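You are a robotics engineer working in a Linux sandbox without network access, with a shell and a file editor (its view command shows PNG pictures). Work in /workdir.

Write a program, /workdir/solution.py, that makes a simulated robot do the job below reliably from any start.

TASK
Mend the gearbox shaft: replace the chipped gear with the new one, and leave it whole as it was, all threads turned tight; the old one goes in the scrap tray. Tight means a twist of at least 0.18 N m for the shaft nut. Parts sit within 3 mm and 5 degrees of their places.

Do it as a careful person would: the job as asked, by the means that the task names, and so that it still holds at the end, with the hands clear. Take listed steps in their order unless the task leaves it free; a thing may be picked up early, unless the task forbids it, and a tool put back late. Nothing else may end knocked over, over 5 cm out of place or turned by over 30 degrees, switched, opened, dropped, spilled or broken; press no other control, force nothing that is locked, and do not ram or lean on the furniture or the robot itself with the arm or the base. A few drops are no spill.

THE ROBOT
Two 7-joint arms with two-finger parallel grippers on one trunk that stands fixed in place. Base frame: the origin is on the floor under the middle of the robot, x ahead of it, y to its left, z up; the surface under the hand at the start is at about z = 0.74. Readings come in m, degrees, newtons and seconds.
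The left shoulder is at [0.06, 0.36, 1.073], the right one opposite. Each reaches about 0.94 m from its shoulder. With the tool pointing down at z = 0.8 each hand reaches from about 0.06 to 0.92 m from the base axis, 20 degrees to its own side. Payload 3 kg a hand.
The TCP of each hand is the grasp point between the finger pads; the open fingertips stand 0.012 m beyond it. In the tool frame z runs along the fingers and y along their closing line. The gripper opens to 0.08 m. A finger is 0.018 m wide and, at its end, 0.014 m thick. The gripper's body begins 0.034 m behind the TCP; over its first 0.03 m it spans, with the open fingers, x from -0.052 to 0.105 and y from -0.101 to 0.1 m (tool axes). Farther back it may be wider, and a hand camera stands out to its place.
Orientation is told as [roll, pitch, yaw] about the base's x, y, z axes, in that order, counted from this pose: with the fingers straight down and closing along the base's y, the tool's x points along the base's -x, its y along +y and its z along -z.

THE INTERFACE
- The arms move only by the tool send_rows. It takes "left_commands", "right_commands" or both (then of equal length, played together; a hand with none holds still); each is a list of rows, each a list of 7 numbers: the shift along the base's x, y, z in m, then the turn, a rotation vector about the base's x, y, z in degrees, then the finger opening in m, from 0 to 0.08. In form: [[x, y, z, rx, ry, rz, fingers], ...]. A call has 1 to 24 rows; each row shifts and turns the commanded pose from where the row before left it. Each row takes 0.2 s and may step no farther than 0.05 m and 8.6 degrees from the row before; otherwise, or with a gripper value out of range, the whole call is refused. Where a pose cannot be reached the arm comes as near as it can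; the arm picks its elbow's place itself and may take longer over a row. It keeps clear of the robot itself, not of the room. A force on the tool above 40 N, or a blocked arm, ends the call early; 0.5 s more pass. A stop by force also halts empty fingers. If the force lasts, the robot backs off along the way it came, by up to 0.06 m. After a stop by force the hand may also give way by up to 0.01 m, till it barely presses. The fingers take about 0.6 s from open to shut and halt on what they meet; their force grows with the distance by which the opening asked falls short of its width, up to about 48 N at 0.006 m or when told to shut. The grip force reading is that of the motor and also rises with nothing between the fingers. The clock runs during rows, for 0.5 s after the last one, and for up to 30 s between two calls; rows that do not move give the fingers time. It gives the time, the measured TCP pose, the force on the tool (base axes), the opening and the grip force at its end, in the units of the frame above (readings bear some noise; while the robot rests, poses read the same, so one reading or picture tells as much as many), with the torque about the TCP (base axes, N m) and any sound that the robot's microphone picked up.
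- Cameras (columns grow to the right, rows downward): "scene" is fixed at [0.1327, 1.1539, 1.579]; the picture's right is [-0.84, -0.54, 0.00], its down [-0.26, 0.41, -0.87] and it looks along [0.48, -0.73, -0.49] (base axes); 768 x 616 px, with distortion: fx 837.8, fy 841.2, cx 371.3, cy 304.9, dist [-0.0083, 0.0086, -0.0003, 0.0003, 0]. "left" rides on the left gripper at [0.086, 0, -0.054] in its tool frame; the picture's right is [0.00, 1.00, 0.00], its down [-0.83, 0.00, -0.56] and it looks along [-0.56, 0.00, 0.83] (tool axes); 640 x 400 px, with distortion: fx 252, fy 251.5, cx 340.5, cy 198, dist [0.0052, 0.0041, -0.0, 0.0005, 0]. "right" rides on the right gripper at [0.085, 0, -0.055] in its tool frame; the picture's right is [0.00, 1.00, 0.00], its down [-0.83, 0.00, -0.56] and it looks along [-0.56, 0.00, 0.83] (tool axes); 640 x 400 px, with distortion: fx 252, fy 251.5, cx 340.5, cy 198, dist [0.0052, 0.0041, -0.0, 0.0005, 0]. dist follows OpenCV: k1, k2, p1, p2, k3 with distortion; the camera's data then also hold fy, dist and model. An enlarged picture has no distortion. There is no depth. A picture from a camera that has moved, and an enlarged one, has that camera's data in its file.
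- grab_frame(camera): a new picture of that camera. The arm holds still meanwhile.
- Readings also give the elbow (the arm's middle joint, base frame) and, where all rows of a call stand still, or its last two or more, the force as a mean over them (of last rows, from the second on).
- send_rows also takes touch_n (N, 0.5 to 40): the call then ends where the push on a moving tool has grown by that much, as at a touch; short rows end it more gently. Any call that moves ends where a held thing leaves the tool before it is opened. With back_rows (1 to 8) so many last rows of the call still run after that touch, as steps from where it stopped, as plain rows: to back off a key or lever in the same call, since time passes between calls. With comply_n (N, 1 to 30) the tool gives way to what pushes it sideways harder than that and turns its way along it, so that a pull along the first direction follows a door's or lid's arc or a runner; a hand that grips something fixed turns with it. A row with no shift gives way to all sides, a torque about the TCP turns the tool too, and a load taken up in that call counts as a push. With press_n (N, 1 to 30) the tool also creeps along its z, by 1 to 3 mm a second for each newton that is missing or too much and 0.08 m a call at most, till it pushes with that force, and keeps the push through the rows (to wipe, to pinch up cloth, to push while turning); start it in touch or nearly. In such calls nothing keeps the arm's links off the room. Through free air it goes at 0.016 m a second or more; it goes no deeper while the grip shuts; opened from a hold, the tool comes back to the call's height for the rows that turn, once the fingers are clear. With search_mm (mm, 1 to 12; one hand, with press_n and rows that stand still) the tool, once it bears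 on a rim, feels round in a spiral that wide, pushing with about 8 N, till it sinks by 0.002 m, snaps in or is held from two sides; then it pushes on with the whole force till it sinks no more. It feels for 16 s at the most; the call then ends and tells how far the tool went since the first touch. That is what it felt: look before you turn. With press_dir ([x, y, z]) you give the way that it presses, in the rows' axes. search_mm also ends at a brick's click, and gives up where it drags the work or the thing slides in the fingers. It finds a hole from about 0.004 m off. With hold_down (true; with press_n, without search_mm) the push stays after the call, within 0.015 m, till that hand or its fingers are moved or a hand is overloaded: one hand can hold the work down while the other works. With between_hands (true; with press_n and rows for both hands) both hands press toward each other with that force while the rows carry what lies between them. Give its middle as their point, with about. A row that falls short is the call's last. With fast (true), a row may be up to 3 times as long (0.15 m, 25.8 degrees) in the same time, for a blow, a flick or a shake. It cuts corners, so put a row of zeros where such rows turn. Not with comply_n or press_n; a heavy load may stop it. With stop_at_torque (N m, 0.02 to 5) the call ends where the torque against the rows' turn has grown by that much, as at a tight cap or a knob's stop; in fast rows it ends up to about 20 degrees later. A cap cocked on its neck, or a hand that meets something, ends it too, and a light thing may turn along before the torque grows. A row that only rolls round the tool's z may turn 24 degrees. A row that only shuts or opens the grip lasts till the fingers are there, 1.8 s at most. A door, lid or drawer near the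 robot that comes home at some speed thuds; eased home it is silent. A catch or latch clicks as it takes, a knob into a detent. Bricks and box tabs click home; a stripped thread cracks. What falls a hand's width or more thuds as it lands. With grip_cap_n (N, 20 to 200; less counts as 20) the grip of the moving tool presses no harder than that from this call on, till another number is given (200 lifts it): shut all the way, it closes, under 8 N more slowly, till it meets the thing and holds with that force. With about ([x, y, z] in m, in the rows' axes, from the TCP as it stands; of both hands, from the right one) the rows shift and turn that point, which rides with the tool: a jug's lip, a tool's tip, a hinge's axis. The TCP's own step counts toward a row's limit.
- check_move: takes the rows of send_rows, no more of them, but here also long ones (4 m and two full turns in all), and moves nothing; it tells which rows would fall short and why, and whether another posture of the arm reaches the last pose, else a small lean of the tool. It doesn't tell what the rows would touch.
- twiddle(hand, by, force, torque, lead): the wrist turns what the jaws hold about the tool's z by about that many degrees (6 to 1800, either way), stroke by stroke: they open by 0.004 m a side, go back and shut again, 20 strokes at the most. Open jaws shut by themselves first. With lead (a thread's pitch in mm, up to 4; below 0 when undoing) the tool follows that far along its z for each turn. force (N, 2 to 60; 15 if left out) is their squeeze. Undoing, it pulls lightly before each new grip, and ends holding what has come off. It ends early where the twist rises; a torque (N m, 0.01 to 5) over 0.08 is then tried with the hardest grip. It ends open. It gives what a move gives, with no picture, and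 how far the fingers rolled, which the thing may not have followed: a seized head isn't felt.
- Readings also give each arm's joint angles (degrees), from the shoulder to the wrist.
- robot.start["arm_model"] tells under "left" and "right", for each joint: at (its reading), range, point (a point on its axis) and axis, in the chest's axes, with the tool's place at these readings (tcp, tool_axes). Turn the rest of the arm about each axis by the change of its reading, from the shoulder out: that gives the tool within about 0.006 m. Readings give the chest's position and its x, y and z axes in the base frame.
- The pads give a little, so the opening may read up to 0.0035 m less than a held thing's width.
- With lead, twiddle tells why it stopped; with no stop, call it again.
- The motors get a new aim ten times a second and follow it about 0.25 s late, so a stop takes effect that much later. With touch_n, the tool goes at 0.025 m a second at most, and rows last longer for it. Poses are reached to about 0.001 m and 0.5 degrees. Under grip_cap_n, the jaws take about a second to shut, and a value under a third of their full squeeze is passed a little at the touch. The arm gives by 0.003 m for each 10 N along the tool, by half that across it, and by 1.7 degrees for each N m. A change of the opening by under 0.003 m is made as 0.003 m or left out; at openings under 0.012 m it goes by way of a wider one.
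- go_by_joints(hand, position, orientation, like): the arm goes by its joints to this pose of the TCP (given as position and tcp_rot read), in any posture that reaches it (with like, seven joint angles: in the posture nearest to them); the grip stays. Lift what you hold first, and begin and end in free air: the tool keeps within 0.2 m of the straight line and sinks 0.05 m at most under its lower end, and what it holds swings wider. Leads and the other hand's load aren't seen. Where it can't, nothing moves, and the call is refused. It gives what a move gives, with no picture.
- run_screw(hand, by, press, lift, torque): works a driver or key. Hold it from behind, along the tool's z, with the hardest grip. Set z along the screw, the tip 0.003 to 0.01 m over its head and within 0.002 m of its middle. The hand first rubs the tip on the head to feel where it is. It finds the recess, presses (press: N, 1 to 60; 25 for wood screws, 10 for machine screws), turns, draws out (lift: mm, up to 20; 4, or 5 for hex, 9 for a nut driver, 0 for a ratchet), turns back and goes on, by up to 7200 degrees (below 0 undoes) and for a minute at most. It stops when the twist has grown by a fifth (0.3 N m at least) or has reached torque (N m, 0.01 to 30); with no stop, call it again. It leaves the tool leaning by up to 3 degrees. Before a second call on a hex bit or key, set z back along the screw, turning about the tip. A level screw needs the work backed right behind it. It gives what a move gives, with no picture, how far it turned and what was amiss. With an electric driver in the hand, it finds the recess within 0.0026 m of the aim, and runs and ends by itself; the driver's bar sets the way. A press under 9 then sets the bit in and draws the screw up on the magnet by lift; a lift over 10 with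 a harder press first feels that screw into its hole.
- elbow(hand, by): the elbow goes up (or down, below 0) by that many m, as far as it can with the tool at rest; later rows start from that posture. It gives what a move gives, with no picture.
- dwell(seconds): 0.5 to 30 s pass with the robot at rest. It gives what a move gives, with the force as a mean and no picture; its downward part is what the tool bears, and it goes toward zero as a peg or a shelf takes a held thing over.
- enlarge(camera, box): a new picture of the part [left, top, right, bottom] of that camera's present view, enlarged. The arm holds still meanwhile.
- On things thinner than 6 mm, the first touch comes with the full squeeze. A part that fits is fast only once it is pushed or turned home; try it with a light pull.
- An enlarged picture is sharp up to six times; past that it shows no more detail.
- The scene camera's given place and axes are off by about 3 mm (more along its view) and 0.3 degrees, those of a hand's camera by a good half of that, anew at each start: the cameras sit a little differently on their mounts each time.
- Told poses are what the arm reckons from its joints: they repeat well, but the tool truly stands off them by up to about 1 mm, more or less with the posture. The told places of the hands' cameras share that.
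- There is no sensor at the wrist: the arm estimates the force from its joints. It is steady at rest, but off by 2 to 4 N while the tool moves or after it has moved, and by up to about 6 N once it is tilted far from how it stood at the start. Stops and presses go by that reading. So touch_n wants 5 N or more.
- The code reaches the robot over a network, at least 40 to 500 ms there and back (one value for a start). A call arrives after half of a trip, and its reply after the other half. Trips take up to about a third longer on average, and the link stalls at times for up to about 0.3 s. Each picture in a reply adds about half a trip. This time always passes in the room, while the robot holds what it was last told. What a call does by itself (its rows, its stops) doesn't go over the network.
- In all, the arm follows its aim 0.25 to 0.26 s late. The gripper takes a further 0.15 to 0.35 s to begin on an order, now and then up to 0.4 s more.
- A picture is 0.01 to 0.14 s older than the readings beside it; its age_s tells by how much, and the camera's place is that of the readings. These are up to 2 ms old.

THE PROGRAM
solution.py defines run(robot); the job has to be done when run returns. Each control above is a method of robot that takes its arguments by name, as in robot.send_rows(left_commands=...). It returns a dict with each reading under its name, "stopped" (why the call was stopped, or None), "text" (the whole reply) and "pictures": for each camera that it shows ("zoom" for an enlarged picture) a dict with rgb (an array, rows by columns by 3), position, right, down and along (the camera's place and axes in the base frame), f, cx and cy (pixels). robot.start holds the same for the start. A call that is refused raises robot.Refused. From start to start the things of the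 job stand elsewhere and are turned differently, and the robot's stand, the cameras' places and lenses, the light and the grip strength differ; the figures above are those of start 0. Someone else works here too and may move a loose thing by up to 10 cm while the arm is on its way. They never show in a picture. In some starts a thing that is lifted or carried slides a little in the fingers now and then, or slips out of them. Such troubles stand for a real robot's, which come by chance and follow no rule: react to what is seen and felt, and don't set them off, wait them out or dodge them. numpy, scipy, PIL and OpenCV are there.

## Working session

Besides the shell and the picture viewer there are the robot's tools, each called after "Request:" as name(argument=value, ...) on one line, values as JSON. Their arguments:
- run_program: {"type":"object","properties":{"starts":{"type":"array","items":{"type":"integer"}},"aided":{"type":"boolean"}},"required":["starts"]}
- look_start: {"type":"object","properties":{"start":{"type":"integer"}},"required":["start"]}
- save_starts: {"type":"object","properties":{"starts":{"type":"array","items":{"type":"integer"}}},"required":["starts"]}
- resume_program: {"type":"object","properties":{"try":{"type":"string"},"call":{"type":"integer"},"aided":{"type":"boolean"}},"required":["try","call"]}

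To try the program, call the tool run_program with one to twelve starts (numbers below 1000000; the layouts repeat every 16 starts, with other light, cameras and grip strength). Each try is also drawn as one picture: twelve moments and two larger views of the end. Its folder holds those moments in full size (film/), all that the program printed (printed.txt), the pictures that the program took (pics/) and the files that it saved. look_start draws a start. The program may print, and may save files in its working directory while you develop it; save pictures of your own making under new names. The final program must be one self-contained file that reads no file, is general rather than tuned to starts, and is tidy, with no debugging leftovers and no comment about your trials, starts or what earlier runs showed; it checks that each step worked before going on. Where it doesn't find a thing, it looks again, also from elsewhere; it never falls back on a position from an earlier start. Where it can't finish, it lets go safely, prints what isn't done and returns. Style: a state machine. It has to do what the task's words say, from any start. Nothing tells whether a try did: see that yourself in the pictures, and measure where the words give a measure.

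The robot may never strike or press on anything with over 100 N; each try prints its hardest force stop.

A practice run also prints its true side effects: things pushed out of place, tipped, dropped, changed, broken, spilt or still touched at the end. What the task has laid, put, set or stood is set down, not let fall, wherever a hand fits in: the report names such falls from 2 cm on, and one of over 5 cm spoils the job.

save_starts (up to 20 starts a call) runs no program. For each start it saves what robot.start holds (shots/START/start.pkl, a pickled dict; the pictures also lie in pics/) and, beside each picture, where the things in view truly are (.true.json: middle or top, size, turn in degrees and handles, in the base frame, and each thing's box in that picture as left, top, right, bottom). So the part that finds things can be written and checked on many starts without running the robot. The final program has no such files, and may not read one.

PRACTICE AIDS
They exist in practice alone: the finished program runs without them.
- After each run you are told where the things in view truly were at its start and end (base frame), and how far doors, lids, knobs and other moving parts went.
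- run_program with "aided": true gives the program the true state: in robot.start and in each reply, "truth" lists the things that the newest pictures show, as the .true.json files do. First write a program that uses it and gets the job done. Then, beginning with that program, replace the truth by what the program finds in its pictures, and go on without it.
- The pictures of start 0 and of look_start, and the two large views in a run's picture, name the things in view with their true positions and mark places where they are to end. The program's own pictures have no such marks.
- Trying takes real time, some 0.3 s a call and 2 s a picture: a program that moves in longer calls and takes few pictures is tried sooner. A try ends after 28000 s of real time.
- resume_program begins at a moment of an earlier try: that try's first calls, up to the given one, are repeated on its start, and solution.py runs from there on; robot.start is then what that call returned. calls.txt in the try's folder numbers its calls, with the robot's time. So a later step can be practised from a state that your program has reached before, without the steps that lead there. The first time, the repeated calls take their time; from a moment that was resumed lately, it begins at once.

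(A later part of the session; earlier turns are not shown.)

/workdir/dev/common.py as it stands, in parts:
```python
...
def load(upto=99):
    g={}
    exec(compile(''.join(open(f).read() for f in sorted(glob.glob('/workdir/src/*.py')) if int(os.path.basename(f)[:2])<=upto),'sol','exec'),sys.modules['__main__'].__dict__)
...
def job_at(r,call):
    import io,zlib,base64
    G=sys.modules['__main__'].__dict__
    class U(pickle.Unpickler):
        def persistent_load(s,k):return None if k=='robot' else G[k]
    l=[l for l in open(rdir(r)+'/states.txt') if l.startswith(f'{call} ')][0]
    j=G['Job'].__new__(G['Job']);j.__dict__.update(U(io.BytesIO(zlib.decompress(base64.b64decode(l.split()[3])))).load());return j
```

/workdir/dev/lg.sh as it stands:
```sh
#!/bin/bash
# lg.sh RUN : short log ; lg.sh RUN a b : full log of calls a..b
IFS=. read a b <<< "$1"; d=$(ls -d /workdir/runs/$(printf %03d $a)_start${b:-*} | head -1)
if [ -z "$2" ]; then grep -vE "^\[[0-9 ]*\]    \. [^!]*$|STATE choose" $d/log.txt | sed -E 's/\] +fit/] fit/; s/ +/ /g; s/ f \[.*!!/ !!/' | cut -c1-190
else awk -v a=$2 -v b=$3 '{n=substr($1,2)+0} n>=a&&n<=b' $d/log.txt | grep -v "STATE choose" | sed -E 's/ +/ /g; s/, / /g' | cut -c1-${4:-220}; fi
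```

```bash
cd /workdir && dev/lg.sh 43.53021 277 306 175 | awk '{k=$1" "$3" "$4; if(k!=p)print; p=k}'; cat > /tmp/t5.py <<'E'
import sys;sys.path.insert(0,'/workdir/dev')
from common import *
load()
for c in (286,301,315,330,345):
    j=job_at('43.53021',c);print(c,j.part.pose,j.part.top,j.part.yaw)
print(j.arms[0].mount_error)
E
python /tmp/t5.py
```

```text
[277 509] . l 1 d [0. 0. 0.] 0.0 p [0.6342 0.4441 0.7546] f [0.0 0.6 0.8] tz 0.06 o 0.0292 41.9 q [ -14 37 5 118 -9 25 -138]
[277 509] STATE slide_on shaft nut
[278 511] . l 16 d [ 136. -274.6 185.3] -24.0 p [0.6735 0.3948 0.7998] f [-0.5 -0.1 -0.4] tz -0.15 o 0.0 31.3 q [ -11 35 8 112 -10 34 -138] !! stopped in row 5 (left hand): th
[278 511] SETBACK the shaft nut is not in the fingers
[278 511] STATE recover shaft nut
[279 512] . l 1 d [0. 0. 0.] -0.0 p [0.6733 0.3939 0.8005] f [-0.7 0.9 -0.8] tz 0.03 o 0.0 31.4 q [ -12 35 8 112 -9 32 -138]
[280 513] . l 2 d [0. 0. 0.7] 0.0 p [0.6734 0.3941 0.8009] f [0.0 1.4 -1.6] tz 0.04 o 0.0496 0.2 q [ -12 35 8 112 -9 32 -138]
[281 517] . l 14 d [ 0. 0. 139.5] 0.0 p [0.6731 0.3943 0.9403] f [0.2 0.1 -0.4] tz -0.04 o 0.0496 0.0 q [ -14 20 12 112 -6 48 -141]
[281 517] STATE search shaft nut
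[282 518] . l 5 d [ 34.5 1. 120. ] -25.0 p [0.7074 0.3955 1.061 ] f [0.9 -0.1 -0.9] tz -0.12 o 0.0796 0.1 q [ -16 9 14 117 -11 33 -162]
[283 518] fit #48 shaft nut [0.6454 0.4215 0.7578] moved [-27.9 27.6 -5.2] yaw 52.0 lean 0.0 sup 0.09/0.05 
[284 527] . l 1 d [-10. 31. 0.] 3.0 p [0.6982 0.4266 1.0609] f [2.2 -1.3 -0.6] tz 0.11 o 0.0796 0.1 q [ -18 8 13 116 -9 36 -164]
[285 527] fit #49 shaft nut [0.6466 0.4225 0.777 ] moved [ 1.3 1.3 24. ] yaw 38.2 lean 0.0 sup 0.17/0.00 
[286 527] STATE fetch shaft nut
[287 530] . l 10 d [ -54.5 -5.6 -120. ] 66.0 p [0.6428 0.4202 0.9406] f [0.6 -0.3 1.2] tz -0.03 o 0.0796 0.0 q [ -13 16 8 118 -3 46 -102]
[288 532] . l 5 d [ 0. 0. -122.] 0.0 p [0.6433 0.4206 0.8189] f [1.6 0.4 0.3] tz -0.07 o 0.0796 0.0 q [ -12 29 6 119 -6 32 -100]
[289 533] . l 1 d [0. 0. 0.] 0.0 p [0.6432 0.4206 0.8187] f [1.4 0.4 0.2] tz -0.05 o 0.0496 0.1 q [ -12 29 6 119 -6 32 -100]
[290 536] . l 13 d [ 0. 0. -60.] 0.0 p [0.6433 0.4205 0.7587] f [0.2 -0.8 1.8] tz 0.12 o 0.0496 0.0 q [-12 37 5 117 -7 26 -99]
[291 537] . l 1 d [ 0.1 0.7 -0.7] 0.0 p [0.6425 0.4211 0.7579] f [-0.3 -0.4 -0.2] tz 0.1 o 0.0496 0.0 q [-12 37 5 117 -8 26 -99]
[292 538] . l 1 d [0. 0. 0.] 0.0 p [0.6428 0.4214 0.7579] f [0.4 0.1 0.4] tz 0.04 o 0.0347 42.4 q [-12 37 5 117 -8 26 -99]
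[292 538] SETBACK the shaft nut is not in the fingers
[292 538] STATE recover shaft nut
[293 539] . l 1 d [0. 0. 0.] 0.0 p [0.6428 0.4214 0.7579] f [0.5 0.2 0.4] tz 0.05 o 0.0347 42.1 q [-12 37 5 117 -8 26 -99]
[294 540] . l 1 d [ 0. 0. -4.] 0.0 p [0.6431 0.4213 0.7579] f [1.5 0.3 -0.1] tz 0.05 o 0.0347 42.1 q [-12 38 5 117 -8 26 -99] !! stopped in row 1 (left hand): the force on the
[295 542] . l 2 d [0. 0. 0.] 0.0 p [0.6431 0.4213 0.7579] f [1.6 0.3 -0.1] tz 0.06 o 0.0496 0.1 q [-12 38 5 117 -8 26 -99]
[296 546] . l 19 d [ 0. 0. 182.1] 0.0 p [0.6433 0.421 0.9405] f [-0.5 -1.2 0.1] tz 0.0 o 0.0496 0.0 q [ -14 16 9 118 -4 46 -102]
[296 546] STATE search shaft nut
[297 549] . l 10 d [ 54. 5.8 120. ] -66.0 p [0.697 0.4269 1.06 ] f [-0.7 -0.3 -1.8] tz 0.02 o 0.0799 0.1 q [ -20 8 14 116 -9 37 -164]
[298 549] fit #51 shaft nut [0.6548 0.4253 0.8021] moved [12. 3.9 39.1] yaw 38.5 lean 0.0 sup 0.14/0.00 
[299 556] . l 1 d [ 0.1 -0.1 0. ] -0.0 p [0.6975 0.4274 1.0597] f [-0.3 -0.9 -1.3] tz 0.07 o 0.0799 0.0 q [ -20 8 14 116 -9 37 -163]
[300 556] fit #52 shaft nut [0.65 0.4218 0.7713] moved [ 6.9 0.5 18.3] yaw 8.3 lean 0.0 sup 0.18/0.07 
[301 556] STATE fetch shaft nut
[302 560] . l 8 d [ -52.1 -6.1 -120. ] 52.0 p [0.6449 0.4209 0.9395] f [0.3 0.5 0.0] tz 0.03 o 0.0799 0.0 q [ -16 16 10 118 -4 46 -115]
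[303 561] . l 5 d [ 0. 0. -122.] 0.0 p [0.6451 0.4208 0.8175] f [0.1 0.0 1.0] tz -0.03 o 0.0799 0.1 q [ -14 30 8 119 -8 32 -113]
[304 562] . l 1 d [0. 0. 0.] 0.0 p [0.645 0.4206 0.8179] f [-0.7 -0.1 -0.5] tz -0.05 o 0.0496 0.0 q [ -14 30 8 119 -8 32 -113]
[305 566] . l 13 d [ 0. 0. -60.] 0.0 p [0.6446 0.4208 0.7578] f [-0.4 1.3 0.3] tz 0.04 o 0.0496 0.2 q [ -14 38 7 117 -9 26 -112]
[306 567] . l 1 d [0. 0. 0.] 0.0 p [0.6446 0.4209 0.7578] f [-0.2 1.3 -0.5] tz 0.03 o 0.0333 42.0 q [ -14 38 7 117 -10 26 -112]
[306 567] SETBACK the shaft nut is not in the fingers
[306 567] STATE recover shaft nut
286 on edge [0.6434 0.4212 0.77  ] -8.129933010528077
301 on edge [0.6451 0.4209 0.77  ] -21.801333595288654
315 on edge [0.6462 0.4204 0.77  ] -18.43514213047746
330 on edge [0.6482 0.4198 0.77  ] -21.801109257930776
345 on edge [0.6486 0.4194 0.77  ] -8.13001837644687
[ 0.0003 -0.0001 -0.0024]
```

```bash
cd /workdir && ls && wc -l src/*.py && cat src/10_base.py src/15_parts.py
```

```text
__pycache__
build.sh
dev
pics
runs
shots
solution.py
src
src_026
src_029
src_032
src_036
src_038
start0
v
   57 src/10_base.py
   95 src/15_parts.py
   55 src/20_view.py
  105 src/22_fit.py
  129 src/24_table.py
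   96 src/30_kin.py
  162 src/35_arm.py
  752 src/40_job.py
 1451 total
"""Replace the chipped gear on the gearbox shaft.

The nut and the parts above the chipped gear are taken off and set down on the table, the chipped
gear goes into the scrap tray, and the stack is built up again on the new gear. Job is the state
machine; the classes before it see (View, Table), plan (Kinematics) and move (Arm).
Lengths are in metres, angles in degrees, places in the base frame.
"""
import copy
import itertools
from dataclasses import dataclass

import cv2
import numpy as np
from scipy import ndimage, optimize
from scipy.spatial.transform import Rotation

TABLE = 0.74
TABLE_COLOUR = (96, 127, 158)
WORKSPACE = (0.4, -0.9), (1.1, 0.9)
UP = np.array([0.0, 0.0, 1.0])
FINGERS_DOWN = np.diag([-1.0, 1.0, -1.0])


# ---------------------------------------------------------------------------------- geometry

def norm(v):
    return np.linalg.norm(v, axis=-1)


def wrap(angle, period=360.0):
    return (angle + period / 2) % period - period / 2


def turn(axis, angle):
    """Rotation matrix (or a stack of them) about a unit axis."""
    return Rotation.from_rotvec(np.multiply.outer(np.radians(angle), axis)).as_matrix()


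def heading(azimuth):
    """Level unit vector (or a stack of them)."""
    a = np.radians(azimuth)
    return np.stack([np.cos(a), np.sin(a), np.zeros_like(a)], -1)


def bearing_of(v):
    return np.degrees(np.arctan2(v[..., 1], v[..., 0]))


def at_height(p, z):
    return np.array([p[0], p[1], z])


def attitude(azimuth, tilt):
    """Tool axes: the fingers lean from straight down toward the azimuth, the camera on top."""
    return turn(UP, azimuth) @ turn([0, 1, 0], -np.asarray(tilt)) @ turn(UP, 180) @ FINGERS_DOWN


# ------------------------------------------------------------------------------------- parts

RED, BRASS, BLUE, LIGHT, ANY = range(5)


@dataclass(frozen=True)
class Rim:
    """An edge that a part shows from above: outward across it a tone rises (1), falls (-1) or may do either."""
    radius: float
    tone: int
    sign: int
    below: float = 0.0      # under the part's top
    wall: float = 0.0       # depth of a wall of like tone under it: outer above 0, inner below 0
    hexagon: bool = False
    teeth: int = 0
    spread: int = 0         # light and blur shift it outward (1) or inward (-1), by an unknown amount


@dataclass(eq=False)
class Part:
    name: str
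    width: float            # between the jaws
    height: float
    seat: float             # of its top over the table when it is on the shaft
    tips: float             # of the fingertips over its foot when it is gripped
    looks: dict             # its rims in each of its level poses
    place: str = "shaft"    # or "hand", "table", "tray", "unknown", "lost"
    pose: str = "flat"      # or another of its looks, "leaning", "on edge"
    top: np.ndarray = None
    yaw: float = 0.0

    @property
    def rims(self):
        return self.looks.get(self.pose)

    @property
    def awry(self):
        return self.pose in ("leaning", "on edge", "upside down") and self.place != "tray"

    @property
    def stature(self):
        """The height of its top over the table in its present pose."""
        return {"on edge": self.width, "leaning": self.height + 0.005}.get(self.pose, self.height)

    @property
    def gape(self):
        return self.width + 0.02

    def leans_on(self, other):
        return self.pose == "leaning" and norm((self.top - other.top)[:2]) < (self.width + other.width) / 3

    def grip_offset(self, azimuth, tilt):
        """From the middle of the part's top to the TCP."""
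        depth = {"flat": self.height - self.tips, "on edge": self.width / 2 + 0.009}.get(self.pose, self.height - 0.002)
        lean = np.radians(tilt)
        rise = 0.012 * np.cos(lean) + 0.009 * np.sin(lean) - depth
        return np.multiply.outer(rise, UP) - 0.006 * np.sin(lean)[..., None] * heading(azimuth)


BUSH = Rim(0.0131, BRASS, -1, spread=1)
SEAL = Rim(0.02025, RED, -1)    # all that shows of the bearing under the nut
RING = Rim(0.02465, BRASS, -1, 0.0005, 0.007)


def gear_rims(radius, teeth):
    """A gear's rims with its face up and with its cone up."""
    return [(BUSH, Rim(radius, ANY, 0, below, teeth=teeth)) for below in (0.0, 0.009)]


def make_parts():
    """The parts in the order in which they come off, and the new gear. The synchro ring rides on the small gear."""
    nut = (Rim(0.0132, ANY, 0, hexagon=True), Rim(0.015, ANY, 0, 0.0012, hexagon=True),
           Rim(0.00805, ANY, 0, hexagon=True))
    seal = Rim(SEAL.radius, RED, -1, spread=1), Rim(0.0152, RED, 1, spread=-1)
    hub = Rim(0.0257, LIGHT, -1, 0.001, -0.002), Rim(0.0126, LIGHT, 1, 0.003)
    spacer = Rim(0.016, LIGHT, 1, 0.0005, 0.013), Rim(0.0116, LIGHT, -1, 0.001, -0.012)
    (face, cone), (small_face, small_cone) = gear_rims(0.02972, 28), gear_rims(0.0262, 24)
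    return [
        Part("shaft nut", 0.030, 0.013, 0.161, 0.0027, {"flat": nut}),
        Part("ball bearing", 0.047, 0.015, 0.147, 0.0045, {"flat": seal}),
        Part("synchro hub", 0.059, 0.018, 0.135, 0.003, {"flat": hub}),
        Part("small gear", 0.053, 0.0222, 0.120, 0.002,
             {"flat": (BUSH, RING), "bare": small_cone, "upside down": small_face}),
        Part("spacer", 0.032, 0.014, 0.098, 0.002, {"flat": spacer}),
        Part("chipped gear", 0.060, 0.0223, 0.0837, 0.0066, {"flat": face, "cone up": cone}),
        Part("new gear", 0.060, 0.0223, 0.0837, 0.0066, {"flat": face, "upside down": cone}, "unknown"),
    ]


def make_ring():
    """The synchro ring as a part of its own, for when it has come off its gear."""
    rims = Rim(0.0244, BRASS, -1, 0.0005, 0.007), Rim(0.0203, BRASS, 1, 0.0005, -0.007)
    return Part("synchro ring", 0.0485, 0.0075, 0.120, 0.0012, {"flat": rims}, "unknown")
```

```bash
cd /workdir && sed -n 1,420p src/40_job.py
```

```text
# ----------------------------------------------------------------------------------- the job

LEAN = 42.0             # the gripper's body passes beside the shaft at this tilt
TILTS = tuple(np.arange(0.0, 49, 3.0))
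TIPPING = 52.0, -34.0, -22.0    # tilts at which a part is taken, stood on edge, and laid over
PITCH = 0.0015
BARE_SEAT = 0.069       # height of what stays on the shaft
SAFE_GAP = 0.011        # between the arm and other things
TIGHT_GAP = 0.002       # where there is no more room
SPACING = 0.105         # between parts on the table
PATIENCE = 20           # setbacks
TIGHT = 0.35            # N m, well over the 0.18 asked for, as the reading is rough


@dataclass
class Grip:
    arm: Arm
    azimuth: float
    tilt: float
    offset: np.ndarray      # from the middle of the part's top to the TCP
    merit: float = 0.0


class Job:
    """Each state is a method that does one step, checks it, and returns the name of the next state.

    survey > sight > choose, and from there, always back to choose:
        search                          a part whose place is not known
        unscrew, pull_off, park, scrap  taking the stack apart
        fetch, drag, lay_flat           getting a part up from the table
        slide_on, press, screw          building the stack up
    A step that fails leads to recover; too many of them to give_up. All ends in finish.
    """

    def __init__(self, robot):
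        self.robot = robot
        self.arms = [Arm(robot, "left"), Arm(robot, "right")]
        self.main = None        # the arm that works at the shaft
        self.parts = make_parts()
        self.nut, self.bearing, self.hub, self.small, self.spacer, self.old, self.new = self.parts
        self.ring = make_ring()
        self.part = None        # the one that the present state deals with
        self.held = None        # its Grip, while it is in a hand
        self.planned_drag = None
        self.table = self.tray = self.shaft = self.plate = self.spline_yaw = None
        self.tight = False
        self.setbacks = 0

    def run(self):
        state = "survey"
        while state:
            try:
                state = getattr(self, state)()
            except (Setback, self.robot.Refused) as trouble:
                print(f"{state}: {trouble}")
                self.setbacks += 1
                hopeless = self.setbacks > PATIENCE + 3 or self.main is None
                state = {"give_up": "finish", "finish": None}.get(state, "give_up" if hopeless else "recover")
        self.report()

    def report(self):
        undone = [f"the {p.name} is not in its place" for p in self.parts
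                  if p is not self.old and (p.top is None or not self.seated(p))]
        undone += ["the chipped gear is not seen in the scrap tray"] * (self.old.place != "tray")
        undone += ["the nut has not been tightened"] * (not self.tight)
        print("Not done: " + "; ".join(undone) if undone else "Done")

    # ---- what is where

    def seat(self, part):
        return at_height(self.shaft, TABLE + part.seat)

    def seated(self, part):
        return part.place == "shaft" and part.top[2] - self.seat(part)[2] < 0.0028

    def stack_top(self):
        """The top of what is on the shaft under the present part."""
        tops = [p.top[2] for p in self.parts if p.place == "shaft" and p is not self.part]
        return at_height(self.shaft, max(tops + [TABLE + BARE_SEAT]))

    @property
    def work_azimuth(self):
        return self.main.facing(self.shaft)

    @property
    def work_tilt(self):
        return 0.0 if self.part in (self.nut, self.bearing) else LEAN

    def posts(self):
        """Everything that stands in the way of the present part, as upright cylinders."""
        x, y, _ = self.shaft
        posts = [(x, y, r, TABLE + h) for r, h in ((0.008, 0.163), (0.012, 0.147), (0.03, 0.069), (0.036, 0.049))]
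        a, b, c, d = 0.85 * self.plate + 0.15 * self.plate.mean(0)
        for row in np.linspace(np.linspace(a, b, 7), np.linspace(d, c, 7), 7):
            posts += [(*p[:2], 0.012, p[2]) for p in row]
        posts += [(*p.top[:2], p.width / 2, p.top[2]) for p in self.parts
                  if p is not self.part and p.place in ("shaft", "table", "tray") and not self.part.leans_on(p)]
        for a, b in zip(self.tray, np.roll(self.tray, 1, axis=0)):
            posts += [(*p[:2], 0.004, p[2]) for p in np.linspace(a, b, 12)]
        return posts + self.table.posts()

    def count_ring_apart(self):
        """From now on the synchro ring and the small gear are handled one by one."""
        self.small.pose, self.small.looks["flat"] = "flat", self.small.looks.pop("bare")
        self.parts.insert(self.parts.index(self.small), self.ring)
        self.ring.top = self.small.top

    def use(self, arm):
        for other in self.arms:
            if other is not arm:
                other.rest()
        return arm

    def overlook(self, point):
        near = self.main and self.main.model.reach(point) < 0.87
        arm = self.use(self.main if near else min(self.arms, key=lambda a: a.model.reach(point)))
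        arm.overlook(point)
        return arm

    def tiles(self, first):
        """Places from which the whole table is seen closely, beginning with the given one."""
        rest = grid((0.66, -0.6), (0.9, 0.81), 0.2, TABLE).reshape(-1, 3)
        rest = [p for p in rest if self.table.bare[norm(self.table.points - p) < 0.08].any()]
        return [at_height(first, TABLE)] + sorted(rest, key=lambda p: norm(p - first))

    def locate_tray(self, near):
        for tile in self.tiles(near):
            corners = find_tray(self.overlook(tile).frame(), tile)
            if corners is not None and norm((corners.mean(0) - tile)[:2]) > 0.04:
                corners = find_tray(self.overlook(corners.mean(0)).frame(), tile)
            if corners is not None:
                self.tray = corners
                return self.table.clear(corners)
        raise Setback("the scrap tray is not to be seen")

    def note(self, view, seen):
        """Record a sighting of the present part."""
        self.part.top = seen.top
        self.part.yaw = hub_yaw(view, seen.top) if self.part is self.hub else seen.yaw

    def look_at_shaft(self):
        """See the height and turn of the present part, one of the upper ones on the shaft."""
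        arm, part = self.use(self.main), self.part
        arm.travel(self.shaft - 0.022 * heading(self.work_azimuth), self.work_azimuth, LEAN, 0.08)
        top = at_height(self.shaft, part.top[2])
        view = arm.look(top, 0.05)
        seen = fit_outline(view, part.rims, top, 0.005, (0.0, -0.005, 0.005))
        if seen.support < 0.4:
            raise Setback(f"the {part.name} is not seen on the shaft")
        self.note(view, seen)

    def feel_shaft(self):
        """Sink the fingertips beside the shaft onto the stack; True if the present part is on it."""
        arm, part = self.use(self.main), self.part
        under = self.stack_top()[2]
        arm.travel(self.shaft - 0.004 * heading(self.work_azimuth), self.work_azimuth, LEAN,
                   0.022 if part is self.nut else 0.028)
        rise = arm.feel_down(under + 0.015 - 0.003) - 0.003
        arm.to_height(arm.CRUISE, step=0.015)
        if rise > 0.005:
            part.place, part.top = "shaft", at_height(self.shaft, under + rise)
        return rise > 0.005

    def judge(self, view, pose, seen):
        """The pose of the present part, given a fit of its rims for that pose; None if it is something else."""
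        part, is_narrow = self.part, self.part in (self.nut, self.spacer)
        if seen.support + seen.weakest < 0.6 or seen.weakest < 0.14 or is_narrow and seen.support < 0.48:
            return None
        sight = np.linspace(seen.top, view.onto(seen.top, self.stack_top()[2]), 20)
        if norm((sight - self.shaft)[:, :2]).min() < 0.03 or not self.table.is_open(seen.top):
            return None
        if part in (self.old, self.new) and is_rusty(view, seen.top) != (part is self.old):
            return None
        if part is self.small and wears_ring(view, seen.top):
            pose = "flat"
        elif RING in part.looks[pose]:
            return None
        return pose if seen.support > 0.56 or is_narrow else "leaning"

    def look_on_table(self, arm, near):
        """Look closely for the present part near that place, lying on the table or on something."""
        part, view = self.part, arm.look(near, 0.055)
        level, doubt, finds = TABLE + part.height, 0.025 * (view.eye[2] - near[2]), []
        for pose, z in itertools.product(part.looks, (level, near[2], near[2] + doubt, near[2] - doubt)):
            seen = fit_outline(view, part.looks[pose], view.onto(near, z), 0.02)
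            raised, pose = seen.top[2] - level, self.judge(view, pose, seen)
            if pose and -0.003 - doubt < raised < 0.035:
                if raised < 0.001 + doubt / 2:
                    seen.top = view.onto(seen.top, level + 0.005 * (pose == "leaning"))
                finds.append((seen.support + seen.weakest - 100 * abs(raised) - (pose == "leaning"), pose, seen))
        if finds:
            _, part.pose, seen = max(finds, key=lambda find: find[0])
            self.note(view, seen)
        return bool(finds)

    def gauge_camera(self, arm):
        """Find how far the camera sits off its told place along its view, from the present part's known height."""
        part, view = self.part, arm.look(self.part.top, 0.055)
        seen = fit_outline(view, part.rims, part.top, 0.015, np.linspace(-0.0075, 0.0075, 7))
        if seen.support > 0.6:
            arm.mount_error = arm.axes.T @ (view.onto(seen.top, part.top[2]) - seen.top)

    def look_round(self, tile):
        """Look for the present part within a hand's length of that place, however it lies."""
        part, arm, near = self.part, self.overlook(tile), tile + (self.part.height + 0.01) * UP
        view = arm.look(near, 0.155)
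        tried = [self.stack_top()] + [p.top for p in self.parts if p is not part and p.place != "unknown"]
        for rims in (3 * list(part.looks.values()))[:3]:
            guess = fit_outline(view, rims, near, 0.12, (-0.01, 0.0, 0.01), avoid=tried)
            tried.append(guess.top)
            if guess.support > 0.2 and self.look_on_table(arm, view.onto(guess.top, near[2])):
                return True
        corners = find_stray(view, self.table, tile, part.width, self.posts())
        if corners is None:
            return False
        near = at_height(corners.mean(0), TABLE + part.height)
        arm = self.overlook(near)
        if self.look_on_table(arm, near):
            return True
        corners = find_stray(arm.look(near, 0.08), self.table, near, part.width, self.posts())
        if corners is not None:
            across = min(np.diff(corners, axis=0), key=norm)
            part.pose = "on edge" if norm(across) < (part.width + part.height) / 2 else "leaning"
            part.top, part.yaw = at_height(corners.mean(0), TABLE + part.stature), bearing_of(across) - 90
        return corners is not None

    def look_in_hand(self):
        """Check that the part is still held, and see how it sits in the fingers now."""
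        arm, part = self.held.arm, self.part
        self.check_hold()
        view = arm.look(arm.position - self.held.offset, 0.042)
        seen = fit_outline(view, part.rims, arm.position - self.held.offset, 0.007, (0.0, 0.003, -0.003, -0.006),
                           yaw=arm.azimuth + 90 if part is self.nut else None,
                           hinge=arm.axes[:, 1] * (part in (self.nut, self.bearing)))
        if seen.support > 0.4 and abs((seen.top - arm.position) @ arm.axes[:, 1]) < 0.004:
            self.note(view, seen)
            self.held.offset = arm.position - seen.top

    def holds(self, part):
        """Whether the fingers are shut on something as wide as that part."""
        return self.held and self.held.arm.squeeze > 5 and -0.004 < self.held.arm.opening - part.width < 0.003

    def check_hold(self):
        if not self.holds(self.part):
            raise Setback(f"the {self.part.name} is not in the fingers")

    # ---- planning

    def best_grip(self, top, uses=None, phase=None, opening=None, hook=0, least=SAFE_GAP):
        """The roomiest way to have the fingers at the present part when its top is there, or None.

        uses limits it to pairs of an arm and its tilts. phase is an azimuth to keep to, and its period.
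        With hook (1 or -1), that finger's tip is in the bore.
        """
        best, posts = None, self.posts()
        for arm, tilts in uses or [(arm, TILTS) for arm in self.arms]:
            bearing = arm.model.bearing(top)
            swings = np.arange(-20.0, 121, 10)
            if phase is not None:
                swings = np.arange((arm.side * (phase[0] - bearing) + 30) % phase[1] - 30, 290, phase[1])[:3]
            swing, tilt = (a.ravel() for a in np.meshgrid(swings, tilts))
            azimuth = bearing + arm.side * swing
            offset = self.part.grip_offset(azimuth, tilt)
            if hook:
                offset = -0.002 * UP - attitude(azimuth, tilt) @ [-0.004, hook * 0.047, 0.01]
            room = arm.model.room(top + offset, azimuth, tilt, opening or self.part.gape, posts)
            merit = np.where(room > least, np.minimum(room, 0.025) - 5e-5 * abs(swing - arm.SWING), -1)
            if phase is not None and self.part is self.hub:     # its three keys go back as they were if they can
                merit += 0.03 * ((room > least) & (abs(wrap(azimuth - phase[0], 120)) < 1))
            i = merit.argmax()
            if merit[i] > (best.merit if best else -1):
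                best = Grip(arm, azimuth[i], tilt[i], offset[i], merit[i])
        return best

    def room_to_grip(self, tops, arm, swing, tilt):
        """The room that the arm has for that grip on the present part, with its top at each of these places."""
        azimuths, tilts = arm.facing(tops, swing), np.full(len(tops), tilt)
        places = tops + self.part.grip_offset(azimuths, tilts)
        return arm.model.room(places, azimuths, tilts, self.part.gape, self.posts())

    def best_drag(self):
        """A hook on the present part, with a shift that draws it to where it can be gripped; or None."""
        part, posts, foot = self.part, self.posts(), at_height(self.part.top, TABLE)
        rays = circles(0.0, np.linspace(0.01, 0.1, 10))
        ways = rays.reshape(-1, 3)
        clear, ones = Kinematics.gap((foot + ways)[:, None], part.width / 2, posts), np.ones(len(ways))
        slides = clear > min(-0.002, clear[::rays.shape[1]].max() - 0.004)
        hooks, rooms = [], []
        for arm, tilts, side in itertools.product(self.arms, np.array_split(TILTS, 6), (1, -1)):
            hook = self.best_grip(part.top, [(arm, tilts)], opening=0.08, hook=side, least=TIGHT_GAP)
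            if hook:
                room = arm.model.room(part.top + hook.offset + ways, hook.azimuth * ones, hook.tilt * ones, 0.08, posts)
                hooks.append(hook)
                rooms.append(np.minimum.accumulate((room * slides).reshape(rays.shape[:2]), axis=1).ravel())
        passable = np.max(rooms + [0 * ones], axis=0) > TIGHT_GAP
        if not passable.any():
            return None
        ways, rooms = ways[passable], np.array(rooms)[:, passable]
        safety = np.minimum(rooms, [[hook.merit] for hook in hooks])
        merit = self.drag_merit(ways, clear[passable]) + 9 * safety.clip(max=SAFE_GAP) + safety + (rooms > TIGHT_GAP)
        i, j = np.unravel_index(merit.argmax(), merit.shape)
        return hooks[i], ways[j]

    def drag_merit(self, ways, clear):
        """How well the present part lies after each of these shifts, given its gap to other things there."""
        part = self.part
        ends = at_height(part.top, TABLE + part.stature) + ways
        uses = itertools.product(self.arms, (10, 40, 100), TILTS[:-3:3])
        ease = np.max([self.room_to_grip(ends, *use) for use in uses], axis=0).clip(-0.02, 0.022)
        openness = np.minimum(clear, self.table.margin(ends) - 0.02).clip(max=0.06)
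        merit = 8 * ease + openness - 0.3 * abs(self.main.model.reach(ends) - 0.75) - 0.1 * norm(ways)
        if part.pose == "on edge":      # it is to tip over rather than roll
            merit -= abs(ways @ heading(part.yaw))
        return merit + part.awry * norm(ways).clip(max=0.05)

    def tray_grip(self, uses=None):
        top = at_height(self.tray.mean(0), TABLE + 0.004 + self.part.height)
        return top, self.best_grip(top, uses, opening=self.part.width + 0.006, least=0.003)

    def final_hold(self):
        """The arm and tilt with which the present part gets to where it belongs."""
        if self.part is not self.old:
            return self.main, self.work_tilt
        _, grip = self.tray_grip()
        if not grip:
            raise Setback("the scrap tray is out of reach")
        return grip.arm, grip.tilt

    def free_spot(self, then, swing):
        """A place for the held part, where it can be taken up again with each arm and tilt listed in then.

        Parts that come off first go farthest, so that none is carried over another.
        """
        part, held = self.part, self.held
        spots = grid((0.5, -0.8), (1.0, 0.8), 0.015, TABLE + part.stature).reshape(-1, 3)
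        spots = spots[self.table.margin(spots) > 0.06]
        others = [(p.top, SPACING) for p in self.parts if p.place == "table" or p.awry]
        for centre, distance in others + [(self.shaft, 0.15), (self.tray.mean(0), 0.145)]:
            spots = spots[norm((spots - centre)[:, :2]) > distance]
        for arm, tilt in [(held.arm, held.tilt), *then]:
            if len(spots):
                spots = spots[self.room_to_grip(spots, arm, swing, tilt) > SAFE_GAP + 0.004]
        if not len(spots):
            raise Setback(f"there is no room to set the {part.name} down")
        between_arms = self.main.side * (spots - self.shaft)[:, 1] < 0
        is_gear = part in (self.old, self.new)
        unwanted = ~between_arms if is_gear else between_arms | (norm(spots - self.new.top) < 0.16)
        unwanted |= held.arm.model.reach(spots) > 0.79
        spots = spots[np.argsort(norm(spots - self.shaft) + 0.3 * unwanted)]
        for _ in range((sum(p.place == "shaft" for p in self.parts) - 1) * (self.old.place == "shaft")):
            farther = spots[norm(spots - spots[0]) > SPACING]
            spots = farther if len(farther) else spots
        return spots[0]

    # ---- handling

    def grasp(self, grip, top):
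        """Sink round the present part from above and shut the fingers on it."""
        arm, part, place = grip.arm, self.part, top + grip.offset
        arm.move(at_height(place, arm.aim[2]), grip.azimuth, grip.tilt, min(arm.jaws, part.gape))
        if arm.feel_down(place[2], step=0.005) > 0.004:
            raise Setback(f"the fingers met something above the {part.name}")
        arm.settle(place)
        arm.move(jaws=0.0)
        part.place, self.held = "hand", grip
        self.check_hold()

    def carry(self, top, azimuth):
        """Bring the held part's top to that place, keeping as low as the things on the way allow."""
        held, arm, posts = self.held, self.held.arm, self.posts()
        held.offset = turn(UP, azimuth - arm.azimuth) @ held.offset
        goal = (top + held.offset, azimuth, held.tilt, 0.0)
        way = [arm.waypoint] + arm.arc(arm.waypoint, (at_height(goal[0], arm.aim[2]), *goal[1:]), 0.025)
        levels = np.linspace(arm.CRUISE, TABLE + 0.06, 8)
        places, azimuths, tilts = (np.array(column) for column in zip(
            *((at_height(place, z), a, t) for z in levels[1:] for place, a, t, _ in way)))
        room = np.minimum(arm.model.room(places, azimuths, tilts, self.part.width, posts),
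                          arm.model.gap((places - held.offset)[:, None], self.part.width / 2, posts))
        heights = levels[(room > 0.02).reshape(-1, len(way)).cumprod(0).sum(0)]
        steps = np.arange(len(way))
        heights = (heights - 0.035 * abs(steps[:, None] - steps)).max(1)
        way = [(at_height(place, z), *rest) for (place, *rest), z in zip(way, heights)]
        arrived = arm.follow(arm.arc(arm.waypoint, way[0]) + way[1:] + arm.arc(way[-1], goal, 0.02))
        self.check_hold()
        if not arrived:
            raise Setback(f"the {self.part.name} has not got to its place")

    def set_down(self, top, azimuth, play=0.02):
        arm, part = self.held.arm, self.part
        self.carry(top + 0.035 * UP, azimuth)
        if part.rims:
            self.look_in_hand()
        goal = top + self.held.offset
        arm.settle(at_height(goal, arm.position[2]), 0.002)
        gap = arm.feel_down(goal[2] - 0.006, step=0.004) - 0.006
        self.check_hold()
        if gap > 0.006:
            self.table.block(top, 0.02)
            raise Setback(f"something is in the way under the {part.name}")
        arm.let_go(part.width + play)
        part.place, part.top, self.held = "table", top, None
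        arm.to_height(arm.CRUISE)

    def set_aside(self, then=(), swing=Arm.SWING):
        spot = self.free_spot(then, swing)
        self.set_down(spot, self.held.arm.facing(spot, swing))

    def free_hands(self):
        """Lower whatever is held onto what is under it, let go, and rise."""
        if self.held and self.held.arm.opening > 0.004 and self.held.arm.squeeze > 5:
            self.held.arm.feel_down(min(self.held.arm.aim[2], TABLE + 0.014), step=0.005)
        self.held = None
        for arm in self.arms:
            if arm.aim[2] < arm.CRUISE + 0.01:
                arm.let_go(max(self.part.gape, arm.opening + 0.01))
                arm.to_height(arm.CRUISE, step=0.01)

    def stroke(self, way):
        """The longest turn by whole flats of the nut that the wrist has room for."""
        return way * 60 * ((way * (self.main.facing(self.shaft, 135) - self.main.azimuth) + 150) // 60)
```

```bash
cd /workdir && sed -n 420,760p src/40_job.py
```

```text
        return way * 60 * ((way * (self.main.facing(self.shaft, 135) - self.main.azimuth) + 150) // 60)

    def grasp_nut(self, way):
        """Take the nut on the shaft from above, with the wrist wound back for turning it that way."""
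        arm = self.main
        azimuth = self.work_azimuth + wrap(self.nut.yaw + 90 - self.work_azimuth, 60)
        arm.travel(self.shaft, azimuth, 0.0, self.nut.gape)
        arm.follow(arm.roll(self.stroke(-way), 0.0, self.nut.gape))
        grip = Grip(arm, arm.azimuth, 0.0, self.nut.grip_offset(arm.azimuth, 0.0))
        self.grasp(grip, at_height(self.shaft, self.nut.top[2]))

    def regrip_nut(self, way):
        arm = self.main
        height = max(self.nut.top[2], self.seat(self.nut)[2]) + self.nut.grip_offset(0.0, 0.0)[2]
        turn_back = arm.roll(self.stroke(-way), 0.0, arm.jaws)
        arm.follow([(at_height(self.shaft, height), *rest) for _, *rest in turn_back])
        arm.move(jaws=0.0)
        self.check_hold()

    # ---- states

    def survey(self):
        """Map the table and find the shaft and the tray."""
        views = [View(picture) for picture in self.robot.start["pictures"].values()]
        for x in (0.78, 0.66):
            views += [self.overlook(np.array([x, y, TABLE])).frame() for y in (-0.15, 0.5)]
            for plate in Table(views).plates():
                arm, top = self.overlook(plate), plate + self.bearing.seat * UP
                seen = fit_outline(arm.look(top, 0.06), [SEAL], top, 0.035)
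                self.plate = find_plate(arm.frame(), seen.top)
                if seen.support > 0.4 and self.plate is not None:
                    self.shaft, self.table = seen.top, Table(views + [arm.lens])
                    self.locate_tray(np.array([x, -0.15, TABLE]))
                    self.table.clear(self.plate)
                    self.main = min(self.arms, key=lambda a: a.model.reach(self.shaft))
                    return "sight"
        raise Setback("the shaft is not to be seen")

    def sight(self):
        """See the bearing from several sides: that gives the shaft's axis and the camera's true place."""
        arm, rows, sightings = self.use(self.main), [], []
        for swing, tilt in ((180, 0.0), (90, 0.0), (0, 0.0), (0, LEAN)):
            arm.travel(self.shaft, self.work_azimuth + swing * arm.side, tilt, 0.08)
            seen = fit_outline(arm.look(self.shaft, 0.04), [SEAL], self.shaft)
            if seen.support > 0.3:
                weight = 2 if tilt else 1
                rows.append(weight * np.c_[np.eye(3), -arm.axes])
                sightings.append(weight * (seen.top - arm.axes @ arm.mount_error))
        if len(rows) < 3:
            raise Setback("the bearing is not clearly seen")
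        rows.append([[0, 0, 1, 0, 0, 0]])
        sightings.append([TABLE + self.bearing.seat])
        solution = np.linalg.lstsq(np.vstack(rows), np.concatenate(sightings), rcond=None)[0]
        self.shaft, arm.mount_error = solution[:3], solution[3:]
        for part in self.parts:
            part.top = self.table.loose_thing() if part is self.new else self.seat(part)
        return "choose"

    def choose(self):
        """Decide from where the parts are what comes next."""
        if self.setbacks > PATIENCE:
            return "give_up"
        if self.small.pose == "bare":
            self.count_ring_apart()
        for self.part in self.parts:
            if self.part.place == "unknown":
                return "search"
            if self.part.awry:
                return "lay_flat" if self.held else "fetch"
        if self.old.place not in ("tray", "lost"):
            self.part = next(p for p in self.parts if p.place in ("hand", "shaft") or p is self.old)
            if self.part.place == "shaft":
                return "unscrew" if self.part is self.nut else "pull_off"
            if self.part.place == "hand":
                return "scrap" if self.part is self.old else "park"
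            return "fetch"
        for self.part in reversed(self.parts):
            if self.part.place in ("hand", "table"):
                return "slide_on" if self.held else "fetch"
            if self.part is self.nut and not self.tight:
                return "screw"
            if self.part.place == "shaft" and not self.seated(self.part):
                return {self.bearing: "press", self.nut: "unscrew"}.get(self.part, "pull_off")
        return "finish"

    def search(self):
        """Find the present part on the shaft, on the table or in the tray."""
        part = self.part
        if norm((part.top - self.shaft)[:2]) < 0.08 and part.top[2] > TABLE + BARE_SEAT and self.feel_shaft():
            return "choose"
        if norm((part.top - self.tray.mean(0))[:2]) < 0.2:
            self.locate_tray(self.tray.mean(0))
        if any(self.look_round(tile) for tile in self.tiles(part.top)):
            inside = cv2.pointPolygonTest(np.float32(self.tray[:, :2]), part.top[:2], True) > 0.02
            part.place = "tray" if part is self.old and inside else "table"
            self.table.clear(circles(part.top, [part.width / 2])[:, 0])
        elif not self.feel_shaft():
            print(f"the {part.name} is not to be found")
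            part.place = "lost"
        return "give_up" if part.place == "lost" and part is not self.old else "choose"

    def unscrew(self):
        """Turn the nut stroke by stroke until a light pull lifts it."""
        arm, nut, self.tight = self.main, self.nut, False
        self.look_at_shaft()
        self.grasp_nut(1)
        may_be_loose = nut.top[2] - self.seat(nut)[2] > 0.009
        for count in range(20):
            angle = 0 if may_be_loose and not count else self.stroke(1)
            if not arm.follow(arm.roll(angle, PITCH * angle / 360, 0.0)[1:]):
                raise Setback("the nut does not turn")
            nut.top = nut.top + PITCH * angle / 360 * UP
            before = arm.position[2]
            arm.to_height(before + 0.004)
            is_off = arm.position[2] - before > 0.003 and arm.to_height(arm.CRUISE - 0.01, step=0.005, touch_n=12)
            self.check_hold()
            if is_off:
                return "choose"
            arm.let_go(0.046)
            self.regrip_nut(1)
        raise Setback("the nut does not come off")

    def pull_off(self):
        """Draw the topmost part up off the shaft."""
        arm, part = self.use(self.main), self.part
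        if part is self.hub and self.spline_yaw is None:
            self.look_at_shaft()
            self.spline_yaw = part.yaw
        azimuth, tilt = self.work_azimuth, self.work_tilt
        grip = Grip(arm, azimuth, tilt, part.grip_offset(azimuth, tilt))
        arm.travel(self.shaft + grip.offset, azimuth, tilt, part.width + 0.009 if part is self.bearing else part.gape)
        self.grasp(grip, self.seat(part) if self.seated(part) else part.top)
        if part is self.bearing:    # turning it to and fro eases its press fit
            for swing in (70, 0):
                arm.move(arm.aim + 0.011 * UP, azimuth + swing * arm.side, touch_n=33)
        for _ in range(3):
            self.check_hold()
            if arm.to_height(arm.CRUISE, step=0.005, touch_n=25):
                self.check_hold()
                return "choose"
        raise Setback(f"the {part.name} sticks on the shaft")

    def park(self):
        self.set_aside()
        return "choose"

    def scrap(self):
        """Set the chipped gear into the tray, or down where it can be taken so that it gets there."""
        top, grip = self.tray_grip([(self.held.arm, [self.held.tilt])])
        if grip:
            self.set_down(top, grip.azimuth, 0.006)
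            return "search"
        self.set_aside([self.final_hold()])
        return "choose"

    def fetch(self):
        """Pick the present part up from the table, by way of a handier place if need be."""
        part, (arm, tilt) = self.part, self.final_hold()
        for _ in range(3):
            period = 180 if not part.rims else 60 * (part is self.nut)
            flats = (part.yaw + 90, period) if period else None
            splines = (self.work_azimuth + part.yaw - self.spline_yaw, 60) if part is self.hub else flats
            direct = not part.awry and self.best_grip(part.top, [(arm, [tilt])], splines)
            grip = direct or self.best_grip(part.top, phase=flats)
            self.planned_drag = (not grip or part.pose == "leaning") and self.best_drag()
            if self.planned_drag:
                return "drag"
            grip = grip or self.best_grip(part.top, phase=flats, least=TIGHT_GAP)
            if not grip:
                raise Setback(f"the {part.name} is out of reach")
            if self.approach(grip):
                break
        if part.pose == "bare":     # its ring has to be found first
            return "choose"
        self.grasp(grip, part.top)
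        if not direct and not part.awry:
            self.set_aside([(arm, tilt)])
        return "choose"

    def approach(self, grip):
        """Hover over the present part and look at it. True if it lies as the grip was planned for."""
        arm, part, expected = self.use(grip.arm), self.part, copy.copy(self.part)
        hover = part.top + grip.offset + (0.04 + 0.02 * part.awry) * UP
        if norm(arm.aim - hover) > 0.03 or abs(arm.azimuth - grip.azimuth) > 15:
            arm.travel(hover, grip.azimuth, grip.tilt, 0.08)
        arm.move(hover, grip.azimuth, grip.tilt, step=0.025)
        if not part.rims:
            return True
        if not arm.mount_error.any():
            self.gauge_camera(arm)
        if not self.look_on_table(arm, expected.top) or part.pose != expected.pose:
            arm.to_height(arm.CRUISE)
            if not self.look_on_table(arm, expected.top):
                raise Setback(f"the {part.name} is not where it was")
        turned = part in (self.nut, self.hub) and abs(wrap(part.yaw - expected.yaw, 60)) > 2
        return norm(part.top - expected.top) < 0.004 and part.pose == expected.pose and not turned

    def drag(self):
        """Set a fingertip into the part's bore, or onto it, and draw it to where the fingers get round it."""
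        part, (hook, way) = self.part, self.planned_drag
        self.setbacks += 1
        if not self.approach(hook):
            return "choose"
        arm, place = hook.arm, part.top + hook.offset
        arm.settle(at_height(place, arm.position[2]))
        if arm.feel_down(place[2] - 0.001 - 0.005 * part.awry) > 0.002:
            arm.to_height(arm.position[2] - 0.002)
        arm.move(arm.aim + way, step=0.005, touch_n=12)
        arm.move(arm.aim - 0.05 * way)
        arm.to_height(arm.CRUISE)
        part.top = part.top + way / 2
        return "search"

    def lay_flat(self):
        """Set the held part down in the open and tip it, a quarter turn at a time, onto its proper side."""
        arm, part = self.held.arm, self.part
        self.set_aside([(arm, tilt) for tilt in TIPPING], 90)
        for tilt in {"upside down": TIPPING[1:], "on edge": TIPPING[2:]}.get(part.pose, ()):
            self.grasp(Grip(arm, arm.azimuth, TIPPING[0], part.grip_offset(arm.azimuth, TIPPING[0])), part.top)
            arm.to_height(TABLE + 0.045, step=0.01)
            arm.move(at_height(part.top, arm.aim[2]), tilt=tilt)
            arm.feel_down(TABLE + (part.width / 2 - 0.003 if tilt == TIPPING[1] else 0.016))
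            arm.let_go(part.gape)
            part.place, part.pose, part.top = "table", "on edge", at_height(part.top, TABLE + part.width)
            self.held = None
            arm.to_height(TABLE + 0.1, step=0.015)
        self.setbacks += 1
        return "search"

    def slide_on(self):
        """Lower the held part over the shaft as far as it slides."""
        arm, part = self.main, self.part
        azimuth = self.work_azimuth
        self.carry(at_height(self.shaft, arm.CRUISE - self.held.offset[2]), azimuth)
        if part is self.nut:
            self.held.offset = turn(UP, self.stroke(1)) @ self.held.offset
            arm.follow(arm.roll(self.stroke(1), 0.0, 0.0))
        stand = {self.bearing: 0.0115, self.nut: 0.0105}.get(part, 0.0)
        for _ in range(4):
            arm.to_height(TABLE + 0.169 + part.height + self.held.offset[2], step=0.005)
            self.look_in_hand()
            twist = wrap(self.spline_yaw - part.yaw, 60) if part is self.hub else 0.0
            self.held.offset = turn(UP, twist) @ self.held.offset
            goal = self.seat(part) + self.held.offset + stand * UP
            arm.move(arm.aim + at_height(goal - arm.position, 0), arm.azimuth + twist)
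            gap = arm.feel_down(goal[2] - 0.004) - 0.004
            self.check_hold()
            if gap < 0.002 and (part is not self.nut or arm.is_held_back(0.004 * arm.axes[:, 1])):
                break
        else:
            raise Setback(f"the {part.name} does not go onto the shaft")
        part.top = arm.position - self.held.offset
        if part is self.nut:
            return "screw"
        arm.let_go(part.gape)
        part.place, self.held = "shaft", None
        arm.to_height(arm.CRUISE, step=0.015)
        return "choose"

    def press(self):
        """Push the bearing home with the fingertips, one on each side of the thread."""
        arm = self.main
        arm.travel(self.shaft, self.work_azimuth, 0.0, 0.022)
        arm.to_height(self.seat(self.bearing)[2] + 0.012 - 0.019, step=0.003, touch_n=33)
        arm.to_height(arm.CRUISE, step=0.015)
        self.bearing.top = self.seat(self.bearing) + 0.003 * UP
        self.look_at_shaft()
        if not self.seated(self.bearing):
            raise Setback("the bearing is not home")
        return "choose"

    def screw(self):
        """Run the nut down and turn it tight."""
        arm, nut = self.main, self.nut
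        if nut.place == "shaft":
            self.look_at_shaft()
            self.grasp_nut(-1)
        arm.to_height(arm.position[2] - 0.0015)
        for _ in range(22):
            angle, idle = self.stroke(-1), arm.twist
            ran = arm.follow(arm.roll(angle, PITCH * angle / 360, 0.0)[1:], stop_at_torque=TIGHT)
            self.check_hold()
            for _ in range(0 if ran else 6):
                if arm.twist - idle < TIGHT + 0.15:
                    arm.move(azimuth=arm.azimuth - 0.8)
            nut.top, loaded = nut.top + PITCH * angle / 360 * ran * UP, arm.twist
            arm.let_go(0.046)
            if not ran and loaded - arm.twist > TIGHT:
                break
            self.regrip_nut(-1)
        else:
            raise Setback("the nut does not come tight")
        nut.place, self.held, self.tight = "shaft", None, True
        arm.to_height(arm.CRUISE, step=0.015)
        self.look_at_shaft()
        if not self.seated(nut):
            raise Setback("the nut is tight but not down")
        return "choose"

    def recover(self):
        """Free the hand, so that the present part can be looked for and taken anew."""
        part = self.part
        if part is None:
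            return "sight"
        if self.held:
            arm = self.held.arm
            arm.move()      # the fingers come to rest
            part.place, part.top = "unknown", arm.position
            if "bare" in part.looks and self.holds(self.ring) and not self.holds(part):
                self.count_ring_apart()
                part = self.part = self.ring
                self.held.offset = part.grip_offset(arm.azimuth, arm.tilt)
            if self.holds(part) and arm.to_height(arm.CRUISE, step=0.005, touch_n=12):
                self.set_aside()
                if part is self.old:
                    self.locate_tray(self.tray.mean(0))
                return "choose"
        self.free_hands()
        part.place, part.pose = "unknown", "flat"
        return "choose"

    def give_up(self):
        if self.part:
            self.free_hands()
        return "finish"

    def finish(self):
        for arm in self.arms:
            arm.rest()


def run(robot):
    Job(robot).run()
```

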